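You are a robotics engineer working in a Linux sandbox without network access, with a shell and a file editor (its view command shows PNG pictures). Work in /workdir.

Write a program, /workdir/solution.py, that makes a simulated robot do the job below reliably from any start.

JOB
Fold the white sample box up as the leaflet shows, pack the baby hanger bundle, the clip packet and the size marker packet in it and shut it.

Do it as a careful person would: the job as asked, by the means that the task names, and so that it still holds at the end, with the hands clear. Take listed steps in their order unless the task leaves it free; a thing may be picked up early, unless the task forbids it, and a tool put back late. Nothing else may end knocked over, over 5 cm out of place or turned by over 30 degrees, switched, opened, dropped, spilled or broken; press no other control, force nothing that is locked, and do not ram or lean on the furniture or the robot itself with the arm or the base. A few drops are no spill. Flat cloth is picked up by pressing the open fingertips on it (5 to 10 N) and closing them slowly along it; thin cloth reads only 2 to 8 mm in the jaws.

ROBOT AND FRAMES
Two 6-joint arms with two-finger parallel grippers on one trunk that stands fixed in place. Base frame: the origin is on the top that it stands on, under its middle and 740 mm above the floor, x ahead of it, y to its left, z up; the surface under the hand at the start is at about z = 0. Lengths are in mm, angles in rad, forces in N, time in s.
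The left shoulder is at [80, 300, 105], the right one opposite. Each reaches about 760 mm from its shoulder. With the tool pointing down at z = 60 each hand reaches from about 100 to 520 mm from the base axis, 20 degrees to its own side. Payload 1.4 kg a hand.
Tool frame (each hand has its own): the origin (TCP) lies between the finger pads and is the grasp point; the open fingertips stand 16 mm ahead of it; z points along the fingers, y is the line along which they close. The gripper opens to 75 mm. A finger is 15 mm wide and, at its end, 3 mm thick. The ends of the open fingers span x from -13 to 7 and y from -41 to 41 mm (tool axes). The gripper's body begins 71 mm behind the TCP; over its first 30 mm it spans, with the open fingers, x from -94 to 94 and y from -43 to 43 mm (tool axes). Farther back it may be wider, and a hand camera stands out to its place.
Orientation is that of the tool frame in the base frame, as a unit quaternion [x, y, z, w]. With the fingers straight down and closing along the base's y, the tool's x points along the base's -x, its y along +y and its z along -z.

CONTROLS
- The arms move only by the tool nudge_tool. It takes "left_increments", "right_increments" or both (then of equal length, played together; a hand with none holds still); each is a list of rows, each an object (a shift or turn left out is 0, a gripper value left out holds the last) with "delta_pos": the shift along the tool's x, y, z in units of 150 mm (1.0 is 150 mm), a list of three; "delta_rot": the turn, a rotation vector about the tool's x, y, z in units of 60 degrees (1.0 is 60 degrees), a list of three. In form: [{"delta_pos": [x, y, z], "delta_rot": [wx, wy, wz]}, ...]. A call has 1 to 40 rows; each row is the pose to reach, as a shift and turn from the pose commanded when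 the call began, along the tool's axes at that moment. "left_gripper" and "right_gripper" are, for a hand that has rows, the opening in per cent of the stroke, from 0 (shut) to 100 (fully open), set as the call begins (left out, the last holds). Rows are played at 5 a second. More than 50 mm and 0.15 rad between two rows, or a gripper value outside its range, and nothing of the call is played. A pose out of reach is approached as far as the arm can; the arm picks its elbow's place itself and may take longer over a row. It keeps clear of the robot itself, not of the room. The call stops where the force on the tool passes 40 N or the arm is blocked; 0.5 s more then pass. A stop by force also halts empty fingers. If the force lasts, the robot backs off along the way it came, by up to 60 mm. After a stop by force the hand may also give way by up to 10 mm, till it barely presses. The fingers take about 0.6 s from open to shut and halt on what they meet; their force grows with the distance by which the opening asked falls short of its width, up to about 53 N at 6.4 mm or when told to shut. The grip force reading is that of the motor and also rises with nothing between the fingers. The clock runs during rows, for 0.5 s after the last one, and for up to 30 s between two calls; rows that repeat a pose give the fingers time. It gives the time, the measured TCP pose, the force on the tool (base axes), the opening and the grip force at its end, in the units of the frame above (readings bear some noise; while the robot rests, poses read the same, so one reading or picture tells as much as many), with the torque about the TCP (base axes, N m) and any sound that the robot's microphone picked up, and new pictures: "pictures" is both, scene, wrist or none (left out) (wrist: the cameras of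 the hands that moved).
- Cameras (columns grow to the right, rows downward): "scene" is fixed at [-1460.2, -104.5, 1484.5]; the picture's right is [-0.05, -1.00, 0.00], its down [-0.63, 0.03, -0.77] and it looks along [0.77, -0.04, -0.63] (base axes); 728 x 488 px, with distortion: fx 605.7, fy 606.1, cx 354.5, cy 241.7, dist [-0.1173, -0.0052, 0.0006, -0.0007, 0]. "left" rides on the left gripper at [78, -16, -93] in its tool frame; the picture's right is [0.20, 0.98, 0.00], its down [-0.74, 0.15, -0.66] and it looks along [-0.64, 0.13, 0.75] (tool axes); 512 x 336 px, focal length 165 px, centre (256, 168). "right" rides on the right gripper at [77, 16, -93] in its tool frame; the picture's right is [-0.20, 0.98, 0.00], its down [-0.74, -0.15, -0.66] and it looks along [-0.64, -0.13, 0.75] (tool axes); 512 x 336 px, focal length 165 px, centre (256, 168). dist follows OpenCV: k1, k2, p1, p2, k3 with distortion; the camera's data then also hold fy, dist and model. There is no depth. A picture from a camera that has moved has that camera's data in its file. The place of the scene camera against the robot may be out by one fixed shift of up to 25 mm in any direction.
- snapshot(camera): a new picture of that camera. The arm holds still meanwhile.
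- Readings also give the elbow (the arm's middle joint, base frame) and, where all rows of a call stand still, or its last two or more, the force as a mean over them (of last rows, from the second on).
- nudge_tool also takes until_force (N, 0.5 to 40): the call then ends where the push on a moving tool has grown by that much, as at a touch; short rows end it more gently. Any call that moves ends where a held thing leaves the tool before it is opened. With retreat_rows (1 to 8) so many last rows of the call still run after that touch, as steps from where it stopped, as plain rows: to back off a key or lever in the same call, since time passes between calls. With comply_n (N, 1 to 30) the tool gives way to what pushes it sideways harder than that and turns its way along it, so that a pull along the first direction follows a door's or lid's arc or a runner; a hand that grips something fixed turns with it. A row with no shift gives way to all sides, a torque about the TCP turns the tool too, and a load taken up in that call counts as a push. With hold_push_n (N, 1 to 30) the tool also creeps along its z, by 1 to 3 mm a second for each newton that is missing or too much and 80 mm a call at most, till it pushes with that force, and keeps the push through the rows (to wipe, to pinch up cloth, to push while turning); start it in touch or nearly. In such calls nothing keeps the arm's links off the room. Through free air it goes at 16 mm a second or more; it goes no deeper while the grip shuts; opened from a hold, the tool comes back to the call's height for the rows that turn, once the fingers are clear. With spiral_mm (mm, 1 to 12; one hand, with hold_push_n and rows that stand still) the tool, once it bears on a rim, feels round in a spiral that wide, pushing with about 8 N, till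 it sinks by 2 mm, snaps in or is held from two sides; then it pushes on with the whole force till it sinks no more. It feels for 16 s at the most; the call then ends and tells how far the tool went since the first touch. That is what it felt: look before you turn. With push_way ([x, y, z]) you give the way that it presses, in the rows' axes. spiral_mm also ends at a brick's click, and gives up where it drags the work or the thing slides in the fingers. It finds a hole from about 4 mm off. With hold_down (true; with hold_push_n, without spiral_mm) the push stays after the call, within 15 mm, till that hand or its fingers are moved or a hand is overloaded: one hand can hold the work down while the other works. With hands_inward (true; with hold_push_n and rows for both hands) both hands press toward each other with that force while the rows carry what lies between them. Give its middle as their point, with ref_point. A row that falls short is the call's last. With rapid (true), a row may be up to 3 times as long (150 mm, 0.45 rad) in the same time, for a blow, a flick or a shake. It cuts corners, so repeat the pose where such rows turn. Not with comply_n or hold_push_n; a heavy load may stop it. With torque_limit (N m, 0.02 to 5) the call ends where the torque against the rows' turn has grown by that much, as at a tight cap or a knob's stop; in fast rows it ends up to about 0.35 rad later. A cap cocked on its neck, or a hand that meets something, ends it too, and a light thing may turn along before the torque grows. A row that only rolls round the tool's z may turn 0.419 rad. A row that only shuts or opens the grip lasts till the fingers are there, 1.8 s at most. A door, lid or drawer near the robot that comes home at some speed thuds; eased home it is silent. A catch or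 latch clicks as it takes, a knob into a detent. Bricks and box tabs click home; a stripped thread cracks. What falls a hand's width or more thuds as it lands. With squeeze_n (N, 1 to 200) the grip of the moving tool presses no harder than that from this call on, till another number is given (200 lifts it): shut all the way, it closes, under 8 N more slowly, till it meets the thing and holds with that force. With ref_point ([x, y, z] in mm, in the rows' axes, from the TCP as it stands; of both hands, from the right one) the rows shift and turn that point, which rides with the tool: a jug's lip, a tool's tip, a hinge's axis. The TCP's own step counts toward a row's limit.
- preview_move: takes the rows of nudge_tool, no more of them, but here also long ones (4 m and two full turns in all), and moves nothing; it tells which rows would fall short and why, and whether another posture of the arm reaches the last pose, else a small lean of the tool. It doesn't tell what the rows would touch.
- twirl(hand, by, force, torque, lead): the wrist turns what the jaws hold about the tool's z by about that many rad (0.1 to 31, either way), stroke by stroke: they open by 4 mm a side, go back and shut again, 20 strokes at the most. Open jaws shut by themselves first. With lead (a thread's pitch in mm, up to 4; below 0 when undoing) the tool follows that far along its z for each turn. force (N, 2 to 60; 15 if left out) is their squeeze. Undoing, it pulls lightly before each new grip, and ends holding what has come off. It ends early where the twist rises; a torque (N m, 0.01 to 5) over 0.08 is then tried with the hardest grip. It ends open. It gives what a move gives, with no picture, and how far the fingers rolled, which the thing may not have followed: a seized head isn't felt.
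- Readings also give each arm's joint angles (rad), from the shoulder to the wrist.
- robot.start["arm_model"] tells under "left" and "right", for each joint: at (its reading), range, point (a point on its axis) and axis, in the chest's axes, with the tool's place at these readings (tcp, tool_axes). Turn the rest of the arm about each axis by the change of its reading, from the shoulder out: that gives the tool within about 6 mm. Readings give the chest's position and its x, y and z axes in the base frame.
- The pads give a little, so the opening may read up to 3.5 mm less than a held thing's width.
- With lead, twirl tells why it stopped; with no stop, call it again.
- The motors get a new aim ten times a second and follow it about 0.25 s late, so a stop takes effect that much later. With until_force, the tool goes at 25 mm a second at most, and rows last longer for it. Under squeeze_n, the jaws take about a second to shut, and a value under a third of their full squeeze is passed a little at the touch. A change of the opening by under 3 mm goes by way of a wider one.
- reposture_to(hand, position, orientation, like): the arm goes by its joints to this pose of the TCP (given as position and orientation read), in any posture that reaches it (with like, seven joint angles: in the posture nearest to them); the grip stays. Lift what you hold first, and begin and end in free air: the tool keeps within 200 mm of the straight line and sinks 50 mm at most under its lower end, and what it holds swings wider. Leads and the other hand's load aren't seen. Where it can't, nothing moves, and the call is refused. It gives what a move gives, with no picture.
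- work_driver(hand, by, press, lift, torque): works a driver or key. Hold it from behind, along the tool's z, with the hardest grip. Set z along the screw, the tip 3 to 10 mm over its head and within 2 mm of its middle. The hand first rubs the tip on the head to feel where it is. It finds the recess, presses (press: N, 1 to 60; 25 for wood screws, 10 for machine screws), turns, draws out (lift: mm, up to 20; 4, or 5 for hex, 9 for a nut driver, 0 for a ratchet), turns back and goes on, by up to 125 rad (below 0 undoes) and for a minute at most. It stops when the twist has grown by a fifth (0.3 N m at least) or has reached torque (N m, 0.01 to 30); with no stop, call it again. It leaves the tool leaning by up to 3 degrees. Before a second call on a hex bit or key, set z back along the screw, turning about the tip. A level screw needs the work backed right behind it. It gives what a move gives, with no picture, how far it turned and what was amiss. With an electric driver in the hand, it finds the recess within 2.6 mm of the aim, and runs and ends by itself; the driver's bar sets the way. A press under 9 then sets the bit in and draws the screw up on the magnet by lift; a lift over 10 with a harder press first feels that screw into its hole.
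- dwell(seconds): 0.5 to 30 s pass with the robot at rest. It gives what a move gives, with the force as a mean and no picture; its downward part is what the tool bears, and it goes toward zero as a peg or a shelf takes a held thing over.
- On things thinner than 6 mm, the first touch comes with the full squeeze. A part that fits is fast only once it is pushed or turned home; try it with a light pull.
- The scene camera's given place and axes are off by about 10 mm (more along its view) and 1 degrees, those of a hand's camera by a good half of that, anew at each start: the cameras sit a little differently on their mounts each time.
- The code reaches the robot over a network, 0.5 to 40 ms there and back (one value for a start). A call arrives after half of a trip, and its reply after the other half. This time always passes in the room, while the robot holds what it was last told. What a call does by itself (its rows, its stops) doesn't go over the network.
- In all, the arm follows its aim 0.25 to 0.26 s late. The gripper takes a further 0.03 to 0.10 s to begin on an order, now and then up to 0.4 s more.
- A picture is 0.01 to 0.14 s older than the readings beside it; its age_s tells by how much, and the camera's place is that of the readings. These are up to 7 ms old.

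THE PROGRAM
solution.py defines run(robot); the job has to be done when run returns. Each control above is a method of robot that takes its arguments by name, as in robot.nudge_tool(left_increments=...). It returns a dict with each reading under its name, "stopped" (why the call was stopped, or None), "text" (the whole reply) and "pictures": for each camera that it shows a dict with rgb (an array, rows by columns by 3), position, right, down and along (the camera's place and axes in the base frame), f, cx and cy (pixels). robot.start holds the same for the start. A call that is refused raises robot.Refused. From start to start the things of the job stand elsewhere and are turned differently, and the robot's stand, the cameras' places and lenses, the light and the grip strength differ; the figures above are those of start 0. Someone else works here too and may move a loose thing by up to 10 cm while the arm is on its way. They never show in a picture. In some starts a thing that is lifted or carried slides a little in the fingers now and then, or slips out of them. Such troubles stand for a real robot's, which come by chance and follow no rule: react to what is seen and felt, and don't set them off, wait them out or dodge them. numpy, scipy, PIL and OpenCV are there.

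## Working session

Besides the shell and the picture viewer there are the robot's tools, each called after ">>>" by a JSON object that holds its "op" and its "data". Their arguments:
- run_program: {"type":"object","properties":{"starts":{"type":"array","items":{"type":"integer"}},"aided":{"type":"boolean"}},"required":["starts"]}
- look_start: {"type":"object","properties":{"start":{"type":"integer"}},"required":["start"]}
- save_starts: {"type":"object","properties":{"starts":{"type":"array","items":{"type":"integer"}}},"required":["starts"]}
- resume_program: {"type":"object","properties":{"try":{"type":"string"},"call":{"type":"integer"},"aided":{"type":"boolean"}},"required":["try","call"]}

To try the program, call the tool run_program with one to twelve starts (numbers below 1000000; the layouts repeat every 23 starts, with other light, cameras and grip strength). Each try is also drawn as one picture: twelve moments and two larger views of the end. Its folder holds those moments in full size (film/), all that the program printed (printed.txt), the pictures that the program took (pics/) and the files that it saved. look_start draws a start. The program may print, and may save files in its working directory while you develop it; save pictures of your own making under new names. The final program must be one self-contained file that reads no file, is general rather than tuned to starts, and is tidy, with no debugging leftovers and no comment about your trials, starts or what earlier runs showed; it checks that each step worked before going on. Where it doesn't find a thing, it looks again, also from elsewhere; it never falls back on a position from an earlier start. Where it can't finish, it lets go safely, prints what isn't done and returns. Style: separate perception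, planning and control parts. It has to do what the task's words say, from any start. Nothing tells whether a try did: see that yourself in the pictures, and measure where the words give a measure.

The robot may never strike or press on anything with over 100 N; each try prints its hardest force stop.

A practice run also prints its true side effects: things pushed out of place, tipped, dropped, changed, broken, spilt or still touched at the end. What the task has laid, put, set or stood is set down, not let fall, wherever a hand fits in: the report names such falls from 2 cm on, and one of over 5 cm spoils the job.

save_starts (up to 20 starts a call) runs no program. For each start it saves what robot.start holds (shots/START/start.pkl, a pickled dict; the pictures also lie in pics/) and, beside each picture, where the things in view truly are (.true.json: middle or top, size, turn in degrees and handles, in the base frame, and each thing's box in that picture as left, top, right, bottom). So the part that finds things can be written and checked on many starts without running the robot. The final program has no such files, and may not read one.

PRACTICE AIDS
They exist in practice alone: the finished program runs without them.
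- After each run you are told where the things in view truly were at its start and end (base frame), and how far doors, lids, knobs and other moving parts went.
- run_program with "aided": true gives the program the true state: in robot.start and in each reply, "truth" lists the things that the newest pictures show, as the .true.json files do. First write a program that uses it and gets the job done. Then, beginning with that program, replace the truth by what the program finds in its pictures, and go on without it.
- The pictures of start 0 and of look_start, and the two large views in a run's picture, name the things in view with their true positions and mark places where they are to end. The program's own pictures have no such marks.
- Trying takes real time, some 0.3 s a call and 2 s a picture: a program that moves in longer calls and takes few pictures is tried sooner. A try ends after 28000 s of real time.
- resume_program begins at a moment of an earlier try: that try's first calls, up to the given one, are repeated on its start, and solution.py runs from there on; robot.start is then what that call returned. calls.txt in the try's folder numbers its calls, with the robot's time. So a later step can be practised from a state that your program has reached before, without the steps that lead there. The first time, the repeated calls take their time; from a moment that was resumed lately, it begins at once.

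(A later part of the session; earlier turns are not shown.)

```bash
cd /workdir && cat src/d_control.py src/e_looking.py
```

```text
# ======================================================================================
# Control
# ======================================================================================

FRICTION_BAND = np.radians([0.35, 0.9, 0.95, 0.85, 0.75, 0.75])
ROW_SHIFT, ROW_TURN, ROWS_A_SECOND, ROWS_A_CALL = 45.0, 8.0, 5, 40
FULL_SQUEEZE = 200


class Rig:
    """The link to the robot: it sends rows, and keeps the readings of both arms."""

    def __init__(self, robot, world):
        self.robot, self.world, self.clicks = robot, world, 0
        self.arms = {hand: Arm(self, hand) for hand in HANDS}
        self.take(robot.dwell(seconds=0.5))
        self.restart()

    def take(self, reply):
        for hand, arm in self.arms.items():
            arm.update(reply)
            self.world.bodies[hand] = standing_spheres(hand, arm.joints, arm.opening)
        self.clicks += sum(line.count('click') for line in reply['text'].splitlines() if 'heard' in line)
        return reply

    def restart(self):
        for arm in self.arms.values():
            arm.lead = np.zeros(6)
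            arm.restart()

    def wait(self, seconds):
        self.take(self.robot.dwell(seconds=seconds))

    def view(self, camera):
        picture = self.robot.snapshot(camera=camera)['pictures'][camera]
        if camera not in HANDS:
            return View(picture, self.world.screens())
        arm = self.arms[camera]
        return View(picture, self.world.screens(camera), camera, arm.read, arm.opening)

    def send(self, rows, **options):
        """Play commanded poses, a list for each hand that moves. A stop or a row that falls short is a Failure."""
        count = max(map(len, rows.values()))
        rows = {hand: poses + poses[-1:] * (count - len(poses)) for hand, poses in rows.items()}
        for first in range(0, count, ROWS_A_CALL):
            for hand, poses in rows.items():
                steps = inverse(self.arms[hand].command) @ np.array(poses[first:first + ROWS_A_CALL])
                turns = np.degrees(rotation_vector(steps[:, :3, :3])) / 60
                options[f'{hand}_increments'] = [{'delta_pos': (step[:3, 3] / 150).tolist(), 'delta_rot': turned.tolist()}
                                                 for step, turned in zip(steps, turns)]
            try:
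                reply = self.take(self.robot.nudge_tool(**options))
            except self.robot.Refused as refusal:
                raise Failure(f'a move was refused: {refusal}')
            if reply['stopped']:
                self.restart()
                raise Failure(f'a move was stopped: {reply["stopped"]}')
            for hand, poses in rows.items():
                self.arms[hand].command = poses[:first + ROWS_A_CALL][-1]
            for distance, angle in re.findall(r'short by ([\d.]+) mm and ([\d.]+) rad', reply['text']):
                if float(distance) > 4 or float(angle) > 0.07:
                    raise Failure('a move fell short')


class Arm:
    """One arm, commanded in true poses: joint offsets, friction and give are made up for."""

    def __init__(self, rig, hand):
        self.rig, self.hand = rig, hand
        self.read = self.opening = self.force = self.moment = None
        self.goal = self.lead = self.give = self.command = None

    def update(self, reply):
        hand = self.hand
        rotation = Rotation.from_quat(reply[f'{hand}_orientation']).as_matrix()
        self.read = joints_for(hand, pose(rotation, reply[f'{hand}_position']))
        self.opening = reply[f'{hand}_grip_width']
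        self.force, self.moment = np.array(reply[f'{hand}_ft_force']), np.array(reply[f'{hand}_moment'])

    def restart(self):
        """Take it that the arm stands where it was commanded, but for its friction."""
        self.goal, self.give = self.read.copy(), np.zeros(6)
        self.command = tool_pose(self.hand, self.read + self.lead)

    @property
    def offsets(self):
        return np.radians(self.rig.world.errors[self.hand][:6])

    @property
    def joints(self):
        return self.read + self.offsets

    @property
    def tool(self):
        return tool_pose(self.hand, self.joints)

    @property
    def aim(self):
        return tool_pose(self.hand, self.goal + self.offsets)

    def line(self, poses, speed=120.0, spin=35.0):
        """Joint angles, one set a row, along straight lines through the poses."""
        rows, last = [], self.aim
        for target in np.reshape(poses, (-1, 4, 4)):
            distance, angle = gap(last, target)
            count = max(1, int(np.ceil(ROWS_A_SECOND * max(distance / speed, angle / spin) - 1e-6)))
            rows += [between(last, target, (k + 1) / count) for k in range(count)]
            last = target
        path = joints_for(self.hand, rows)
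        if np.isnan(path).any():
            raise Failure(f'the {self.hand} hand cannot reach where it is needed')
        return path

    def commands(self, path, push=None):
        """Commanded poses for a joint path; push is a force and the point of the tool that is to exert it."""
        rows, give = [], self.give
        for k, q in enumerate(path):
            share = min(1.0, (k + 1) / min(3, len(path)))
            self.give = give * (1 - share) + (0 if push is None else share * joint_give(self.hand, q, *push))
            self.lead = np.clip(self.lead + 3 * (q - self.offsets - self.goal), -FRICTION_BAND, FRICTION_BAND)
            self.goal = q - self.offsets
            target = tool_pose(self.hand, np.clip(self.goal + self.lead + self.give, JOINT_LOW, JOINT_HIGH))
            last = rows[-1] if rows else self.command
            distance, angle = gap(last, target)
            count = int(max(distance / ROW_SHIFT, angle / ROW_TURN)) + 1
            rows += [between(last, target, (i + 1) / count) for i in range(count)]
        return rows

    def play(self, path, opening=None, squeeze=FULL_SQUEEZE, push=None, hold=0):
        """Run along a joint path and stand for hold more rows; the jaws move as it begins."""
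        rows, options = self.commands(path, push), {}
        if opening is not None:
            options = {f'{self.hand}_gripper': float(np.clip(100 * opening / STROKE, 0, 100)), 'squeeze_n': squeeze}
        self.rig.send({self.hand: rows + rows[-1:] * hold}, **options)

    def move(self, poses, speed=120.0, spin=35.0, **options):
        self.play(self.line(poses, speed, spin), **options)

    def stay(self, **options):
        self.play([self.goal + self.offsets], **options)

    def travel(self, goal, opening=None, load=()):
        """Go through free air to a pose or a posture."""
        goal = joints_for(self.hand, goal) if goal.ndim == 2 else goal
        if np.isnan(goal).any():
            raise Failure(f'the {self.hand} hand cannot reach where it is needed')
        if np.degrees(np.abs(self.read - self.goal).max()) > 2.5 and not self.give.any():
            self.restart()
        widest = max(self.opening, opening or 0)
        self.play(free_path(self.rig.world, self.hand, self.goal + self.offsets, goal, widest, load), opening, hold=1)

    def lacking(self, target, point, ways):
        """The added force, along some ways, that should bring a point of the tool to where a pose has it."""
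        ways, miss = np.array(ways), apply(target, point) - apply(self.tool, point)
        return ways.T @ np.linalg.solve(ways @ compliance(self.hand, self.joints, point) @ ways.T, ways @ miss)

    def follow(self, target, force, limit, point=FINGERTIP, ways=(X, Y, Z), **options):
        """Move to a pose against a load. Gives the force that would have made the point of the tool arrive."""
        self.move(target, push=(force, point), **options)
        force = force + self.lacking(target, point, ways)
        return force * min(1.0, limit / max(np.linalg.norm(force), 1e-6))


# ======================================================================================
# Looking: from where, and what follows from it
# ======================================================================================

PAN_BEARINGS = {'right': (-75, -35, 10), 'left': (-70, -30, 10)}
CALIBRATION_VIEWS = {'right': (10, (130, 330)), 'left': (8, (200, 520))}


class Eyes:
    """Takes pictures from chosen places and keeps the world up to date."""

    def __init__(self, rig):
        self.rig, self.world, self.arms = rig, rig.world, rig.arms
        self.surveyed = []

    def pan(self, hand, spread=0):
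        """Views all round from near the arm's base, starting with the nearest."""
        arm, views = self.arms[hand], []
        bearings = np.array(PAN_BEARINGS[hand]) + spread
        for bearing in bearings[::1 if np.degrees(arm.joints[0]) < bearings.mean() else -1]:
            arm.travel(pan_posture(hand, bearing), STROKE)
            views.append(self.rig.view(hand))
        return views

    def survey(self):
        """Find the blank and the leaflet, and learn from the blank's outline how far each arm's readings are off."""
        world, views = self.world, [self.rig.view('right')]
        for spread in (0, -18, 12):
            views += self.pan('right', spread)
            fit = find_blank(views, world.errors, work_place(480, -80, 0))
            if fit.agreement() > 0.5:
                break
        else:
            raise Failure('the flat box is not to be seen')
        world.box, world.errors = fit.box, fit.errors
        self.surveyed = views + self.pan('left') + [self.rig.view('scene')]
        world.leaflet = find_leaflet(self.surveyed, world.errors, world.box, work_place(470, 285, -43), 140)
        for hands in (['right'], ['right', 'left']):
            self.calibrate(hands)
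            self.arms[hands[-1]].travel(rest_posture(hands[-1]))
        world.leaflet = find_leaflet(self.surveyed, world.errors, world.box, world.leaflet, 0)

    def calibrate(self, hands):
        """Look at the flat box with the last of these hands, from the postures that tell most about its errors."""
        world, hand = self.world, hands[-1]
        arm, (count, distances) = self.arms[hand], CALIBRATION_VIEWS[hand]

        def fitted(reaches):
            views = [view for view in self.surveyed if view.hand in hands]
            fit = Fit(Unknowns(world.box, world.errors, hands=hands), views, world.leaflet, reaches)
            world.box, world.errors = fit.box, fit.errors
            return fit

        camera = next(view for view in self.surveyed if view.hand == hand)
        postures = view_postures(world, camera, apply(world.box.place, (0, 60, 0)), arm.joints, distances, 90)
        gains = view_gains(world, camera, Unknowns(world.box, world.errors, hands=hands), postures)
        measures = tip_measures(hand, postures, gains.shape[1])
        for _ in range(2):
            information, chosen = fitted((16, 9, 4)).information, []
            for _ in range(count // 2):
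                chosen.append(best_view(information, gains, measures, 0.03 * travel_cost(postures, arm.joints)))
                information = information + gains[chosen[-1]]
                gains[chosen[-1]] = 0
            while chosen:
                arm.travel(postures[chosen.pop(travel_cost(postures[chosen], arm.joints).argmin())])
                self.surveyed.append(self.rig.view(hand))
        if fitted((12, 6, 3, 2, 2)).agreement() < 0.5:
            raise Failure(f'the pictures of the {hand} hand do not agree on where the box is')

    def read(self, views, spans):
        """Fit the box to some views; where they do not show it as expected, search round that place."""
        world = self.world
        fit = read_box(views, world.errors, world.box, world.leaflet, spans)
        if fit.agreement() < 0.6:
            sights = [card_sight(view, world.errors, placed_shape(world.leaflet, LEAFLET)) for view in views]
            place = search_place(sights, world.box.shape(), world.box.place, 130, 35, 14, 3)[0]
            other = read_box(views, world.errors, world.box.moved(place), world.leaflet, spans)
            return max(fit, other, key=Fit.agreement)
        return fit

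    def look(self, spans=None, hand='right'):
        """Measure the box's place and the creases in spans, from as many places as that takes."""
        world, arm, spans = self.world, self.arms[hand], spans or {}
        views = [self.rig.view(hand)]
        for more in range(4, -1, -1):
            fit = self.read(views, spans)
            wanted = {'x': 0.6, 'y': 0.6, 'yaw': 0.3} | {name: 2.0 for name in spans}
            sure = all(fit.doubt[name] < most for name, most in wanted.items())
            if not more or (sure and fit.agreement() > 0.6 and (len(views) > 1 or not spans)):
                break
            box = fit.box if fit.agreement() > 0.4 else world.box
            unknowns = Unknowns(box, world.errors, fit.creases)
            focus = np.mean([box.crease(name)[:3, 3] for name in spans] + [box.place[:3, 3]], 0)
            postures = view_postures(world, views[0], focus, arm.joints, (140, 300), 24 + more)
            measures = np.diag([1 / wanted.get(name, 1e3) for name in unknowns.names])
            costs = 0.5 * travel_cost(postures, arm.joints)
            costs += sum(np.exp(-(travel_cost(postures, view.joints + arm.offsets) / 0.3) ** 2) for view in views)
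            arm.travel(postures[best_view(fit.information, view_gains(world, views[0], unknowns, postures), measures, costs)])
            views.append(self.rig.view(hand))
        if fit.agreement() < 0.4:
            raise Failure('the box is not to be seen')
        world.box = fit.box

    def glance(self, hand):
        """Make sure, just before touching the box, that it still lies where it was seen."""
        world = self.world
        fit = self.read([self.rig.view(hand)], {})
        distance, angle = gap(fit.box.place, world.box.place)
        if fit.weights.sum() > 40 and (fit.agreement() < 0.35 or distance > 10 or angle > 4):
            raise Failure('the box is not where it was')

    def spot(self, name, views, hidden_by=()):
        """Note where some views show a thing. Tells whether any does."""
        sights = [item_sight(view, self.world.errors, name, hidden_by) for view in views]
        spots = [(size * (1 if sight.view.hand else 0.3), index, place)
                 for index, sight in enumerate(sights) for size, place in item_spots(sight, name)]
        for _, index, guess in sorted(spots, key=lambda spot: -spot[0])[:4]:
            place = find_item(sights[index], name, guess, 30)
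            if place is not None:
                self.world.items[name] = place
                return True
        return False

    def search(self, name):
        """Look all round for a thing."""
        self.world.items.pop(name, None)
        for spread in (0, 20, -20):
            for hand in HANDS:
                if self.spot(name, self.pan(hand, spread)):
                    return
            if self.spot(name, [self.rig.view('scene')]):
                return
        raise Failure(f'the {name} is not to be seen')

    def check(self, hand, name):
        """Measure a thing's place from just above where it was seen."""
        world, view = self.world, self.rig.view(hand)
        sight = item_sight(view, world.errors, name, placed_shape(world.box.place, world.box.shape()[1:]))
        place = find_item(sight, name, world.items[name], 25)
        if place is not None:
            world.items[name] = place
        elif not self.spot(name, [view]):
            self.search(name)
```

```bash
cd /workdir && cat src/f_skills.py
```

```text
# ======================================================================================
# Control: what the hands do to the box and the things
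# ======================================================================================

class Hands:
    """Single actions. Each ends with the hand clear of the box, and notes what it expects to have done."""

    def __init__(self, rig, eyes):
        self.rig, self.eyes, self.world = rig, eyes, rig.world
        self.left, self.right = rig.arms['left'], rig.arms['right']

    def choose(self, choice):
        cost, option = choice.best(self.world)
        if cost >= 1000:
            raise Failure(f'the {choice.hand} hand cannot reach where it is needed')
        return option

    def approach(self, tool, opening):
        self.right.travel(tool, opening)
        self.eyes.glance('right')

    def expect(self, angles):
        self.world.box = self.world.box.folded(angles)

    def pinch(self, most=8.0, squeeze=FULL_SQUEEZE):
        """Shut the right hand on card."""
        self.right.stay(opening=0, squeeze=squeeze, hold=3 if squeeze == FULL_SQUEEZE else 5)
        if self.right.opening > most:
            raise Failure('the jaws did not shut on the card')

    def back_off(self, arm):
        """Let go of whatever a hand holds or presses on, and draw it back."""
        if arm.tool[2, 3] < 110 or arm.give.any():
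            arm.stay(opening=min(STROKE, arm.opening + 22), hold=2)
            ways = [shift(z=up) @ arm.aim @ shift(z=-back) for up, back in ((25, 45), (0, 50), (0, 30), (0, 10))]
            arm.move(next((way for way in ways if joint_margin(joints_for(arm.hand, way)) > 2), arm.aim), speed=70)

    def rest(self, arm):
        if arm.give.any() or arm.tool[2, 3] < 40:
            arm.move(shift(z=35) @ arm.aim)
        arm.travel(rest_posture(arm.hand), STROKE)

    def pin(self):
        """The left hand presses on the flat lid and stays there."""
        arm, box = self.left, self.world.box
        if not arm.give.any():
            if arm.tool[2, 3] < 40:
                arm.move(shift(z=35) @ arm.aim)
            spot, pitch = self.choose(pin_choice(box))
            tool = reaching('left', apply(box.place, (*spot, CARD)), pitch)
            arm.travel(shift(z=30) @ tool, 0)
            arm.move(tool, speed=50)
            arm.stay(push=(-PIN_FORCE * Z, FINGERTIP), hold=1)

    def stroke(self, name, top):
        """Lift a lying panel: one fingertip presses by the crease, the other takes the edge, and the hand rolls."""
        arm, box = self.right, unrolled(self.world.box, name)
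        style, crease, now = self.choose(stroke_choice(box, name)), box.crease(name), box.angles[name]
        length, flat = PANELS[name].length, now < 6
        span, tilt = length * cosd(now), -2.7 if flat else 0.0
        opening = min(STROKE, span + (12 if flat else 20))

        def tool(angle, width, y=-3.0, z=1.5):
            return style.tool(crease, y, z, angle, width)

        self.approach(shift(z=22 + length * sind(now)) @ tool(tilt, opening), opening)
        arm.move(tool(tilt, opening), speed=50)
        last = 0.0
        for _ in range(6):
            # On flat card both fingertips must bear, or the outer one misses the edge.
            arm.move(tool(tilt, opening), push=style.pressing(21, opening), hold=1)
            force, moment = crease[:3, :3].T @ arm.force, 1000 * crease[:3, :3].T @ arm.moment
            balance = (moment[0] - FINGERTIP[2] * force[1]) / max(force[2], 5.0) / (opening / 2 + 1.5)
            if not flat or -0.7 < balance < 0.55 or last * balance < 0:
                break
            tilt, last = tilt + 0.7 * np.sign(balance), balance
        push = style.pressing(21, span)
        arm.move(tool(tilt, span + (2 if now < 15 else -8)), opening=0, squeeze=17, push=push, hold=4)
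        if now < 15:
            tilt = 20
            arm.move([tool(angle, span + 2) for angle in (2, 8, tilt)], spin=25, push=push)
        while tilt < top and arm.opening > 12:
            tilt = min(top, tilt + 20)
            arm.move(tool(tilt, arm.opening + 2, -1), spin=25, push=push)
        if arm.opening > 12:
            self.rig.wait(2)
        else:
            tilt = -12
            arm.move(tool(tilt, 3), push=(-6 * Z, FINGERTIP))
        opening = min(STROKE, arm.opening + 24)
        arm.move(tool(tilt, opening, -3, 5), opening=opening, hold=1)
        arm.move([tool(0.7 * tilt, opening, -5, 25), tool(0, opening, -8, length + 20)])
        self.world.box = box.folded({name: 32 if now < 15 else max(now + 5, 55)})

    def take_panel(self, style, name, radius):
        """Grip a raised panel with the fingers in line with it. Gives the angle at which it is then held."""
        box, length = self.world.box, PANELS[name].length
        now, crease = box.angles[name], box.crease(name)
        angle = max(now, min(now + 22, 72))
        self.approach(style.holding(crease, angle, length + 24), 34 + 2 * length * sind(angle - now) / 1.5)
        self.right.move(style.holding(crease, angle, radius), speed=60)
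        self.pinch()
        return angle

    def leave_panel(self, style, name, angle):
        self.expect({name: angle})
        self.right.stay(opening=24, hold=1)
        self.right.move(style.holding(self.world.box.crease(name), angle, PANELS[name].length + 28))

    def bend_side(self, name):
        """Fold a raised side far over, so that it stands upright when it has sprung back."""
        arm, crease = self.right, self.world.box.crease(name)
        style = self.choose(side_choice(self.world.box, name))
        first = self.take_panel(style, name, SIDE_GRIP)
        arm.move([style.holding(crease, first + share * (SIDE_OVER - first), SIDE_GRIP, 4 * share)
                  for share in np.linspace(0.2, 1, 5)], push=(-3 * Z, FINGERTIP), hold=1)
        self.rig.wait(8)
        arm.move([style.holding(crease, angle, SIDE_GRIP) for angle in np.linspace(SIDE_OVER, 86, 4)[1:]])
        self.leave_panel(style, name, 86)

    def bend_wing(self, name):
        arm, crease = self.right, self.world.box.crease(name)
        style = self.choose(wing_choice(self.world.box, name))
        first = self.take_panel(style, name, WING_GRIP)
        arm.move([style.holding(crease, angle, WING_GRIP) for angle in np.linspace(first, 90 + WING_TILT, 5)[1:]],
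                 spin=25, push=(-3 * Z, FINGERTIP))
        arm.move(wing_pressed(style, crease), opening=WING_OPENING, speed=25, push=(-9 * Z, FINGERTIP), hold=3)
        self.rig.wait(6)
        arm.move([style.holding(crease, angle, WING_GRIP) for angle in (135, 115, 95)])
        self.leave_panel(style, name, 91)

    def bend_ear(self, name):
        arm, box = self.right, self.world.box
        way, now = self.choose(ear_choice(box, name)), box.angles[name]
        first, final = now + way.askew, way.end == EAR_OVER
        self.approach(way.tool(box, name, now, -14, way.askew), 40 + way.askew)
        arm.move(way.tool(box, name, now, 30, way.askew), speed=60)
        arm.move(way.tool(box, name, first), opening=0, hold=3)
        arm.move([way.tool(box, name, angle) for angle in np.linspace(first, way.end + 2, 8)[1:]], hold=1)
        if final:
            self.rig.wait(4)
        rest = max(ear_rest(way.end), first)
        arm.move([way.tool(box, name, angle) for angle in np.linspace(way.end, rest, 4)[1:]])
        arm.stay(opening=20, hold=1)
        arm.move(way.tool(box, name, rest, -16))
        self.expect({name: rest})

    def break_front(self):
        """Bend the front wall's crease for the first time, as in a stroke."""
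        arm, box = self.right, self.world.box
        style, crease, inward = self.choose(break_choice(box)), box.crease('front wall'), box.place[:3, 1]
        self.approach(style.tool(crease, 30, 72, 0, STROKE), STROKE)
        arm.move([style.tool(crease, y, z, 0, STROKE) for y, z in ((28, 25), (5, 10))], 60, push=(1.5 * inward, FINGERTIP))
        arm.move(style.tool(crease, -7, 1.5, 0, STROKE), speed=40, push=(2 * inward, FINGERTIP))
        arm.stay(push=style.pressing(22, STROKE))
        push = style.pressing(22, 63)
        arm.move(style.tool(crease, -3, 1.5, 0, 63), opening=0, squeeze=16, push=push, hold=6)
        for tilt in (19, 34, 48):
            arm.move(style.tool(crease, -3, 1.5, tilt, arm.opening + 2), spin=25, push=push)
        self.rig.wait(6)
        arm.move(style.tool(crease, -3, 1.5, 22, arm.opening + 2), push=style.pressing(8, 63))
        arm.stay(opening=STROKE, hold=2)
        arm.move([style.tool(crease, 5, 12, 10, STROKE), style.tool(crease, 22, 95, 5, STROKE)])
        self.expect({'front wall': 20})

    def raise_front(self):
        """Stand the front wall up against the ears by its inner wall."""
        arm, box = self.right, self.world.box
        style, steps, force = self.choose(front_choice(box)), front_raising(box), np.zeros(3)
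        self.approach(holding_front(style, box, *steps[0], 66), 60)
        arm.move(holding_front(style, box, *steps[0]), speed=60)
        self.pinch()
        for step in steps[1:]:
            force = arm.follow(holding_front(style, box, *step), force, 6, speed=50, spin=25)
        arm.stay(push=(force, FINGERTIP))
        self.rig.wait(6)
        arm.move([holding_front(style, box, 68, 126), holding_front(style, box, 48, 112)], speed=50)
        arm.stay(opening=24, hold=1)
        arm.move(holding_front(style, box, 48, 112, 72))
        self.expect({'front wall': 47, 'wall top': 8, 'inner wall': 56})

    def roll_inner_wall(self):
        """Push the inner wall over the ears, squeeze the double wall and press on it till the tabs click home."""
        arm, box = self.right, self.world.box
        style, crease, force = self.choose(roll_choice(box)), box.crease('front wall'), np.zeros(3)
        first, *tools = rolling_tools(style, box)
        self.approach(first, ROLL_OPENING)
        for tool in tools:
            force = arm.follow(tool, force, 14, style.inner(ROLL_OPENING), speed=50, hold=1)
        for width, height, tilt in ((31, 48, -4), (26, 41, -3), (21, 35, -2), (16, 30, -1), (10, 27, 0)):
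            force = arm.follow(style.tool(crease, 1.5 - width, height, tilt, width), force, 16, style.inner(width),
                               speed=25, opening=width if width > 10 else 0, hold=2)
        clicks = self.rig.clicks
        for _ in range(3):
            arm.stay(opening=24, hold=1)
            arm.move([straddling(style, box, 24, 25, 0.2), straddling(style, box, 24, 27, 1)], speed=60)
            arm.move(straddling(style, box, 10, 25, 1), opening=0, squeeze=10, hold=8)
            arm.move(straddling(style, box, 10, 18, 1), hold=1)
            for push in (18, 26, 32):
                arm.stay(push=(-push * Z, PALM), hold=4)
            self.rig.wait(4)
            arm.stay(opening=10.2, squeeze=10, push=(-32 * Z, PALM), hold=6)
            arm.move(shift(z=9) @ arm.aim, hold=1)
            if self.rig.clicks >= clicks + 2:
                break
        arm.stay(opening=40, hold=2)
        arm.move(shift(z=65) @ arm.aim)
        latched = {name: 89.5 for name in FRONT + FRONT_EARS + SIDES}
        self.expect(latched if self.rig.clicks > clicks else {'front wall': 55, 'wall top': 25, 'inner wall': 75})

    def take_wall(self, style, name):
        box = self.world.box
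        self.approach(wall_tool(style, box, name, 84), 36 + max(0.0, 72 - box.angles[name]))
        self.right.move(wall_tool(style, box, name), speed=60)
        self.pinch(*((16, 25) if name == 'front wall' else ()))

    def leave_wall(self, style, name):
        self.right.stay(opening=28, hold=1)
        self.right.move(wall_tool(style, self.world.box, name, 86))

    def slide(self, goal):
        """Slide the box by one of its sides toward a place, as far as one grip will take it."""
        box = self.world.box
        if self.left.tool[2, 3] < 40:
            self.rest(self.left)
        name, style, route = plan_carry(self.world, box, box_route(self.world, box, goal))
        self.take_wall(style, name)
        self.right.move([wall_tool(style, box.moved(place), name) for place in route], speed=70, spin=20, hold=1)
        self.world.box = box.moved(route[-1])
        self.leave_wall(style, name)

    def tip(self):
        """Bend the back wall's crease by tipping the box up on it."""
        arm, box = self.right, self.world.box
        style, angles = self.choose(tip_choice(box)), np.linspace(0, TIP_ANGLE, 7)
        self.take_wall(style, 'front wall')
        tools = [wall_tool(style, box.tipped(angle), 'front wall') for angle in angles]
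        arm.move(tools[1:], speed=70, push=(-4 * Z, FINGERTIP))
        self.rig.wait(6)
        arm.move(tools[-2::-1], speed=70, hold=1)
        self.expect({'back wall': 32})
        self.leave_wall(style, 'front wall')

    def hover(self, arm, name, targets, dislikes):
        """Go above a thing and look at it, till the hand stands right for it. Gives the grip and the target."""
        world = self.world
        for _ in range(4):
            before = world.items[name]
            style, index = self.choose(transfer_choice(world, arm.hand, name, before, targets, dislikes))
            arm.travel(item_tool(style, name, before, HOVER), item_opening(name))
            self.eyes.check(arm.hand, name)
            if np.all(np.less(gap(before, world.items[name]), (14, 12))):
                return style, targets[index]
        raise Failure(f'the {name} does not stay where it is seen')

    def transfer(self, arm, name, targets, dislikes=None):
        """Pick a thing up and set it down at one of the targets."""
        world, item = self.world, ITEMS[name]
        style, target = self.hover(arm, name, targets, dislikes)
        start = world.items[name]
        arm.move([item_tool(style, name, start, 35), item_tool(style, name, start)], speed=70, hold=1)
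        arm.stay(opening=0, squeeze=25, hold=6)

        def check_hold():
            if not item.width / 2 - 1.5 < arm.opening < item.width + 12:
                raise Failure(f'the {name} is not in the hand')

        check_hold()
        arm.move(item_tool(style, name, start, HOVER), speed=90)
        check_hold()
        load = apply(inverse(item_tool(style, name, np.eye(4))), outline_points(item.shape, 40.0) * (1, 1, 0))
        arm.travel(item_tool(style, name, target, HOVER), load=load)
        check_hold()
        world.items[name] = target
        arm.move(item_tool(style, name, target), speed=60, hold=1)
        arm.stay(opening=arm.opening + 13, hold=2)
        arm.move(item_tool(style, name, target, HOVER), speed=90)
        arm.stay(opening=STROKE, hold=1)
        self.eyes.check(arm.hand, name)

    def drag(self, arm, name):
        """Draw a thing nearer that lies too far off to be gripped."""
        world = self.world
        way, *slant = self.choose(drag_choice(world, arm.hand, name))
        top = apply(world.items[name], (0, ITEMS[name].grip_y, ITEM_HEIGHT))
        arm.travel(reaching(arm.hand, top + 60 * Z, *slant), STROKE)
        self.eyes.check(arm.hand, name)
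        seen = apply(world.items[name], (0, ITEMS[name].grip_y, ITEM_HEIGHT))
        if np.linalg.norm(seen - top) < 25:
            arm.move([reaching(arm.hand, seen + height * Z, *slant) for height in (30, 0)], speed=60, opening=0)
            arm.move([reaching(arm.hand, seen + share * way, *slant) for share in (0, 0.5, 1)], speed=50,
                     push=(-4 * Z, FINGERTIP))
            arm.move(reaching(arm.hand, seen + way + 60 * Z, *slant))
            arm.stay(opening=STROKE, hold=2)
            world.items[name] = shift(*way) @ world.items[name]
            self.eyes.check(arm.hand, name)
```

```bash
cd /workdir && cat src/g_job.py exp/dev.py dev.sh sh.sh v/h.py
```

```text
# ======================================================================================
# The job
# ======================================================================================

FRONT_PLACE = work_place(497, -85, 47)
BACK_PLACE = work_place(520, -65, 50)
WING_PLACE = work_place(700, -85, 50)
TUCK_PLACE = work_place(600, -45, 30)
PACKING_PLACE = work_place(570, -40, 30)
CLOSING_PLACE = work_place(390, -15, 33)
PARKING_PLACE = work_place(130, 160, 0)


class Job:
    def __init__(self, rig):
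        self.rig, self.world = rig, rig.world
        self.eyes = Eyes(rig)
        self.hands = Hands(rig, self.eyes)

    def steps(self):
        return [('find the box and the things', self.find_all), ('make room for the box', self.make_room),
                ('fold the sides up', self.fold_sides), ('crease the inner wall', self.crease_inner_wall),
                ('fold the front ears in', self.fold_front_ears), ('fold the front wall up', self.fold_front_wall),
                ('roll the inner wall over', self.lock_front), ('fold the back ears in', self.fold_back_ears),
                ('fold the wings', self.fold_wings), ('fold the tuck', self.fold_tuck),
                ('fold the back wall up', self.fold_back_wall), ('pack the things', self.pack),
                ('shut the lid', self.shut)]

    def angle(self, *names):
        return sum(self.world.box.angles[name] for name in names)

    def until(self, done, action, check, tries):
        """Repeat an action, and a look at what it did, till a condition holds."""
        for _ in range(tries):
            if done():
                return
            try:
                action()
            except Failure as trouble:
                print(f'trying again, as {trouble}')
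                for arm in self.rig.arms.values():
                    if arm.hand == 'right' or arm.opening > 2:
                        self.hands.back_off(arm)
            check()
        if not done():
            raise Failure(f'{tries} tries did not do it')

    def fold(self, names, least, action, tries, watch=()):
        """Repeat an action till some creases are seen to be folded by an angle in all."""
        spans = {name: 20 for name in watch} | {name: 60 if len(names) == 1 else 30 for name in names}
        self.until(lambda: self.angle(*names) >= least, action, lambda: self.eyes.look(spans), tries)

    def bring(self, wanted, actions):
        """Slide the box to where some actions are in reach."""
        world = self.world
        goal = choose_place(world, world.box, wanted, actions)
        self.until(lambda: np.all(np.less(gap(world.box.place, goal), (16, 5))), lambda: self.hands.slide(goal),
                   self.eyes.look, 8)

    def find_all(self):
        self.eyes.survey()
        for name in ITEMS:
            if not self.eyes.spot(name, self.eyes.surveyed):
                self.eyes.search(name)

    def footprints(self):
        """The box as it lies and, while it is flat, at the places where it will lie, each with a margin."""
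        box, later = self.world.box, dict.fromkeys(SIDES + FRONT, 90.0)
        if box.angles['back wall'] > 10:
            return [(box.folded({'back wall': 0.0}), 15.0)]
        return [(box, 15.0), (Box(FRONT_PLACE), 40.0), (Box(WING_PLACE, later), 50.0), (Box(TUCK_PLACE, later), 40.0)]

    def move_item(self, name, targets):
        """One move that brings a thing to one of the targets, or else nearer to the right hand."""
        world, arms = self.world, self.rig.arms
        start = world.items[name]
        if targets and transfer_choice(world, 'right', name, start, targets).best(world, alone=True)[0] < 2 * POOR:
            self.hands.rest(arms['left'])
            return self.hands.transfer(arms['right'], name, targets)
        sights = [card_sight(view, world.errors) for view in self.eyes.surveyed if view.hand]
        spots = parking_places(world, sights, name, self.footprints(), PARKING_PLACE)
        costs = {hand: transfer_choice(world, hand, name, start, spots).best(world, alone=True)[0] for hand in HANDS}
        hand = min(HANDS, key=lambda each: min(costs[each], 2 * POOR) + np.linalg.norm(start[:3, 3] - ARM_BASE[each]) / 50)
        self.hands.rest(arms[other_hand(hand)])
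        if costs[hand] < 2 * POOR:
            return self.hands.transfer(arms[hand], name, spots)
        return self.hands.drag(arms[hand], name)

    def make_room(self):
        def clear(name):
            points = self.world.item_points(name)
            return all(box_distance(points, box).min() > margin - 10 for box, margin in self.footprints())

        for name in ITEMS:
            self.until(lambda: clear(name), lambda: self.move_item(name, []), lambda: None, 6)
        self.hands.rest(self.hands.left)

    def lift(self, name, least, second_top=55):
        self.fold([name], least, lambda: self.hands.stroke(name, 60 if self.angle(name) < 15 else second_top), 6)

    def fold_sides(self):
        """Lift the sides that are in reach, so that the box can be slid by them to where the rest is in reach."""
        costs = {name: stroke_choice(self.world.box, name).best(self.world)[0] for name in SIDES}
        for name in sorted(SIDES, key=costs.get):
            if costs[name] <= max(1.0, min(costs.values())):
                self.lift(name, 48)
        self.bring(FRONT_PLACE, sides_choices)
        for name in SIDES:
            self.lift(name, 48)
            self.fold([name], 82, lambda: self.hands.bend_side(name), 3)

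    def crease_inner_wall(self):
        self.bring(FRONT_PLACE, front_choices)
        self.fold(['wall top', 'inner wall'], 56, lambda: self.hands.stroke('inner wall', 60), 6)

    def pinned(self, action, *arguments):
        self.hands.pin()
        action(*arguments)

    def fold_ears(self, names):
        for name in names[::-1]:
            self.fold([name], 78, lambda: self.pinned(self.hands.bend_ear, name), 5)

    def fold_front_ears(self):
        self.eyes.look(dict.fromkeys(FRONT_EARS, 30))
        self.fold_ears(FRONT_EARS)

    def fold_front_wall(self):
        self.fold(['front wall'], 12, lambda: self.pinned(self.hands.break_front), 3, ['inner wall'])
        self.fold(['front wall'], 38, lambda: self.pinned(self.hands.raise_front), 3, ['inner wall'])

    def lock_front(self):
        self.fold(['front wall'], 82, lambda: self.pinned(self.hands.roll_inner_wall), 4)

    def fold_back_ears(self):
        self.eyes.look(dict.fromkeys(BACK_EARS, 30))
        self.bring(BACK_PLACE, lambda box: [ear_choice(box, name) for name in BACK_EARS] + [pin_choice(box)])
        self.fold_ears(BACK_EARS)
        self.hands.rest(self.hands.left)

    def fold_wings(self):
        self.bring(WING_PLACE, lambda box: [choice(box, name) for name in WINGS for choice in (stroke_choice, wing_choice)])
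        for name in WINGS[::-1]:
            self.lift(name, 46)
            self.fold([name], 86, lambda: self.hands.bend_wing(name), 3)

    def fold_tuck(self):
        self.bring(TUCK_PLACE, lambda box: [stroke_choice(box, 'tuck')])
        self.lift('tuck', 45, 40)

    def fold_back_wall(self):
        self.bring(PACKING_PLACE, lambda box: [tip_choice(box)])
        self.fold(['back wall'], 22, self.hands.tip, 3)

    def packed(self, name):
        points = apply(inverse(self.world.box.place), self.world.item_points(name))
        return np.all(np.abs(points[:, :2]) < (110, 88))

    def pack(self):
        for name in ITEMS:
            self.until(lambda: self.packed(name),
                       lambda: self.move_item(name, [self.world.box.place @ shift(z=CARD) @ place for place in PACKED[name]]),
                       lambda: None, 7)

    def shut(self):
        pass


def run(robot):
    job = Job(Rig(robot, World()))
    steps = job.steps()
    for index, (_, step) in enumerate(steps):
        try:
            step()
        except Failure as trouble:
            print(f'Gave up, as {trouble}. Not done: {", ".join(what for what, _ in steps[index:])}.')
            break


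# ---------------- development wrapper ----------------
import pickle,os,sys,time,traceback,glob
np.set_printoptions(suppress=True,precision=1,linewidth=220)
CFG=dict(assist=True,first=0,last=99,resume=None,verbose=True)
def I(v): return '['+' '.join(str(int(round(x))) for x in v)+']'
def NM(t): return t['name'].replace('white sample box','').replace('lid flap','tuck').strip() or 'box'
def AB(n): return ''.join(w[0] for w in n.split())
def UV(T): p=apply(turn(Z,43),T[:3,3]);return '(%.0f %.0f %.0f)'%(p[0],p[1],yaw_of(T))
class D: n=0;th={};clock=0;log=[];shown={};job=None;brief=[];lines=open('full.txt','w')
def say(*a,brief=False):
    t=' '.join(map(str,a));D.lines.write(f'{D.n} {t}\n');D.lines.flush()
    if brief: D.brief.append(f'{D.n} {t}'[:200])
_print=print
def print(*a): say(*a,brief=True)
class Proxy:
    def __init__(s,r): s.r=r;s.start=r.start;s.Refused=r.Refused;s.note(r.start)
    def note(s,r):
        if r.get('truth'): D.th=D.th|{NM(t):t for t in r['truth']}
        D.clock=r.get('clock',D.clock)
    def __getattr__(s,k):
        def f(**a):
            r=getattr(s.r,k)(**a);D.n+=1;s.note(r)
            for l in r['text'].split('\n'):
                if 'heard' in l or 'short by' in l: say('  !!',l[:170],brief='click' not in l)
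            return r
        return f
def true_box():
    b=D.th.get('box')
    return b and Box(flat_pose(*b['centre'][:2],b['yaw']),{n:t['now'] for n,t in D.th.items() if 'now' in t and n in PANELS})
def true_place(n): t=D.th.get(n);return t and flat_pose(*t['centre'][:2],t['yaw'])
def tell(tag,a):
    tb=true_box() or a.rig.world.box
    if not tb: return
    Bi=inverse(tb.place);R=Bi[:3,:3];T=a.tool
    ch={n:v for n,v in tb.angles.items() if abs(v-D.shown.get(n,0))>1.0};D.shown.update(ch)
    bs=UV(tb.place)+(f" t{D.th['box']['tilt']}" if D.th.get('box',{}).get('tilt') else '')
    say(f"  {a.hand[0]}:{tag} tip{I(apply(Bi@T,FINGERTIP))} e{I(R@(T[:3,3]-a.aim[:3,3]))}{gap(T,a.aim)[1]:.0f}d F{I(R@a.force)} g{a.opening:.1f}",bs if bs!=D.shown.get('bs') else '',*[f'{AB(n)}={v:.0f}' for n,v in ch.items()]);D.shown['bs']=bs
def patch(cls,name):
    def deco(f):
        old=getattr(cls,name);setattr(cls,name,lambda *a,**k:f(old,*a,**k))
    return deco
@patch(Rig,'send')
def _(old,s,rows,**o):
    fr=[f for f in traceback.extract_stack() if f.name not in('<lambda>','_','play','move','stay','follow','send')][-1]
    try: old(s,rows,**o)
    finally:
        for h in rows: tell(f'{fr.name}:{fr.lineno}',s.arms[h])
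@patch(Rig,'view')
def _(old,s,camera):
    v=old(s,camera);v.n=D.n;w=s.world
    rec=dict(n=D.n,camera=camera,picture=D.pic|{'rgb':cv2.imencode('.png',v.rgb)[1]},screens=v.screens,joints=v.joints,opening=s.arms[camera].opening if v.hand else 0,th=D.th)
    os.makedirs('views',exist_ok=True);pickle.dump(rec,open(f'views/{D.n:04d}.pkl','wb'));return v
@patch(View,'__init__')
def _(old,s,picture,*a,**k): D.pic=dict(picture);old(s,picture,*a,**k)
def state(w): return dict(box=w.box and (w.box.place,w.box.angles),leaflet=w.leaflet,items=dict(w.items),errors=dict(w.errors))
def box_error(b):
    t=true_box()
    if not t: return '',False
    d=inverse(t.place)@b.place;e={n:b.angles[n]-t.angles[n] for n in CREASES}
    bad=np.hypot(*d[:2,3])>5 or abs(yaw_of(d))>2 or max(abs(v) for n,v in e.items() if n not in('wall top','inner wall'))>10 or abs(e['wall top']+e['inner wall'])>12
    return 'err(%.1f %.1f %.1f) '%(d[0,3],d[1,3],yaw_of(d))+' '.join(f'{AB(n)}{t.angles[n]:.0f}{v:+.0f}' for n,v in e.items() if abs(v)>2.5),bad
@patch(Eyes,'read')
def _(old,s,views,spans):
    t=time.process_time();st=state(s.world);f=old(s,views,spans);D.fit=f
    D.log.append(dict(kind='read',views=[v.n for v in views],spans=spans,world=st,th=D.th));pickle.dump(D.log,open('log.pkl','wb'))
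    say('   read',[v.n for v in views],'agree %.2f/%.0f'%(f.agreement(),f.weights.sum()),'doubt',*['%s%.1f'%(AB(n) if n!='yaw' else 'w',v) for n,v in f.doubt.items() if n in spans or n in('x','y','yaw')],box_error(f.box)[0],'cpu%.1f'%(time.process_time()-t));return f
@patch(Eyes,'look')
def _(old,s,*a,**k):
    try: old(s,*a,**k)
    except Failure as e:
        if not(CFG['assist'] and true_box()): raise
        say('LOOK FAILED',e,brief=True);s.world.box=true_box()
    txt,bad=box_error(s.world.box)
    if bad:
        say('BAD look',txt,brief=True)
        if CFG['assist']: s.world.box=true_box()
def item_error(w,name):
    t=true_place(name)
    if t is None or name not in w.items: return ''
    d=inverse(t)@w.items[name];return 'err(%.1f %.1f %.1f)'%(d[0,3],d[1,3],wrap(2*yaw_of(d))/2 if ITEMS[name].solid else yaw_of(d))
@patch(Eyes,'check')
def _(old,s,hand,name):
    D.log.append(dict(kind='check',views=[D.n+1],name=name,world=state(s.world),th=D.th));old(s,hand,name);say('   check',name,UV(s.world.items[name]),item_error(s.world,name))
@patch(Eyes,'spot')
def _(old,s,name,views,*a):
    D.log.append(dict(kind='spot',views=[v.n for v in views],name=name,world=state(s.world),th=D.th))
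    r=old(s,name,views,*a);say('   spot',name,r,UV(s.world.items[name]) if r else '',item_error(s.world,name));return r
@patch(Eyes,'calibrate')
def _(old,s,hands):
    w=s.world;hand=hands[-1];say(' before',hand,box_error(w.box)[0])
    r=old(s,hands);say(' calibrated',*[w.errors[h] for h in hands],box_error(w.box)[0]);return r
_fl=find_leaflet
def find_leaflet(*a):
    r=_fl(*a);t=true_place('leaflet')
    if t is not None:
        say(' leaflet',UV(r),UV(t))
        if gap(r,t)[0]>25 or gap(r,t)[1]>6:
            say('BAD leaflet',UV(r),UV(t),brief=True)
            if CFG['assist']: return t
    return r
@patch(Choice,'best')
def _(old,s,*a,**k):
    r=old(s,*a,**k)
    if len(a)==1 and not k: say('   choice %.1f'%r[0],r[1])
    return r
for _n in [n for n in vars(Hands) if n[0]!='_' and n not in('choose','approach','expect','pinch','take_panel','leave_panel','take_wall','leave_wall','hover')]:
    @patch(Hands,_n)
    def _(old,s,*a,**k):
        checkpoint(old.__name__);say(' >',old.__name__,*[x if isinstance(x,(str,int,float)) else UV(x) if getattr(x,'shape',0)==(4,4) else getattr(x,'hand','') for x in a]);return old(s,*a,**k)
def checkpoint(tag):
    j=D.job;os.makedirs('ck',exist_ok=True)
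    pickle.dump(dict(n=D.n,step=D.step,tag=tag,world=state(j.world),th=D.th,clicks=j.rig.clicks,home=D.home,surveyed=[v.n for v in j.eyes.surveyed],arms={h:{k:v for k,v in vars(a).items() if k!='rig'} for h,a in j.rig.arms.items()}),open(f'ck/{D.n:04d}.pkl','wb'))
def load_view(folder,n):
    r=pickle.load(open(f'{folder}/views/{n:04d}.pkl','rb'));v=View(r['picture']|{'rgb':cv2.imdecode(r['picture']['rgb'],1)},r['screens'],r['camera'] if r['camera'] in HANDS else None,r['joints'],r['opening']);v.n=n;return v
def set_state(w,st): w.box=st['box'] and Box(*st['box']);w.leaflet=st['leaflet'];w.items=dict(st['items']);w.errors=dict(st['errors'])
def run(robot):
    t0=time.time();D.step=0;D.home=os.getcwd();ck=None
    if CFG['resume']: ck=pickle.load(open('/workdir/runs/%s/ck/%04d.pkl'%CFG['resume'],'rb'));D.n=ck['n'];D.th=ck['th']
    job=D.job=Job(Rig(Proxy(robot),World()))
    if ck:
        set_state(job.world,ck['world']);D.step=ck['step'];D.home=ck['home'];job.eyes.surveyed=[load_view(D.home,n) for n in ck['surveyed']]
        for h,a in job.rig.arms.items():
            for k in('goal','lead','give','command'): setattr(a,k,ck['arms'][h][k])
        job.rig.wait(.5)
    try:
        if 'experiment' in globals(): experiment(job)
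        else:
            if ck and job.world.box: job.eyes.look()
            for D.step,(what,step) in list(enumerate(job.steps()))[max(D.step,CFG['first']):CFG['last']+1]:
                checkpoint('step');say('==',D.step,what,'t%.0f'%D.clock);step()
            D.step+=1
        checkpoint('end');say('END',brief=True)
    except Exception as e:
        say('FAIL step',D.step,repr(e),[(f.name,f.lineno) for f in traceback.extract_tb(e.__traceback__) if f.name not in('_','<lambda>')][1:],brief=True);say(traceback.format_exc())
    pickle.dump(D.log,open('log.pkl','wb'))
    import resource
    say('sim %.0f real %.0f cpu %.0f mem %.0f'%(D.clock,time.time()-t0,time.process_time(),resource.getrusage(0).ru_maxrss/1024),brief=True)
    _print('\n'.join(D.brief[-8:]))
#!/bin/sh
# usage: dev.sh "python statements for CFG" [experiment file]
cd /workdir; cat src/[a-g]_*.py exp/dev.py $2 > solution.py; echo "CFG.update($1)" >> solution.py; python3 -m py_compile solution.py
#!/bin/sh
# short view of a log
grep -a '^[0-9]* *\(>\|==\|choice\)' $1 | cut -c1-100 | awk '{ $1=""; printf "%s", $0}' | sed 's/Style(along=//g; s/lean=//g; s/flip=//g; s/EarWay(//g;s/askew=//g;s/end=//g; s/==/\n==/g; s/choice //g; s/, /,/g' | grep . | cut -c1-${2:-500}
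import os;os.chdir('/workdir/v');import sys;sys.path.insert(0,'/workdir')
from solution import *
import solution as S;print=S._print
def CK(folder,n=None):
    folder=folder if '/' in folder else '/workdir/runs/'+folder
    f=sorted(glob.glob(folder+'/ck/*'));f=[x for x in f if n is None or int(x[-8:-4])<=n][-1]
    ck=pickle.load(open(f,'rb'));w=World();set_state(w,ck['world']);D.th=ck['th']
    for h,a in ck['arms'].items(): w.bodies[h]=standing_spheres(h,a['read']+np.radians(w.errors[h][:6]),a['opening'])
    return w,ck
def why(c,w,n=3):
    q=joints_for(c.hand,c.tools);m=joint_margin(q);K=c.key_costs(w)
    for i in np.argsort(K.sum(1)+c.dislikes-1e-3*m.min(1))[:n]:
        print(c.options[i],'cost',K[i],'margin',m[i].round());k=m[i].argmin();print('    q',np.degrees(q[i,k]).round(),'clear',[int(w.clearance(c.hand,q[i,k],key.opening,key.box,key.touched)) for k,key in enumerate(c.keys) if m[i,k]>-80],'own',self_clearance(c.hand,q[i]).round())
```

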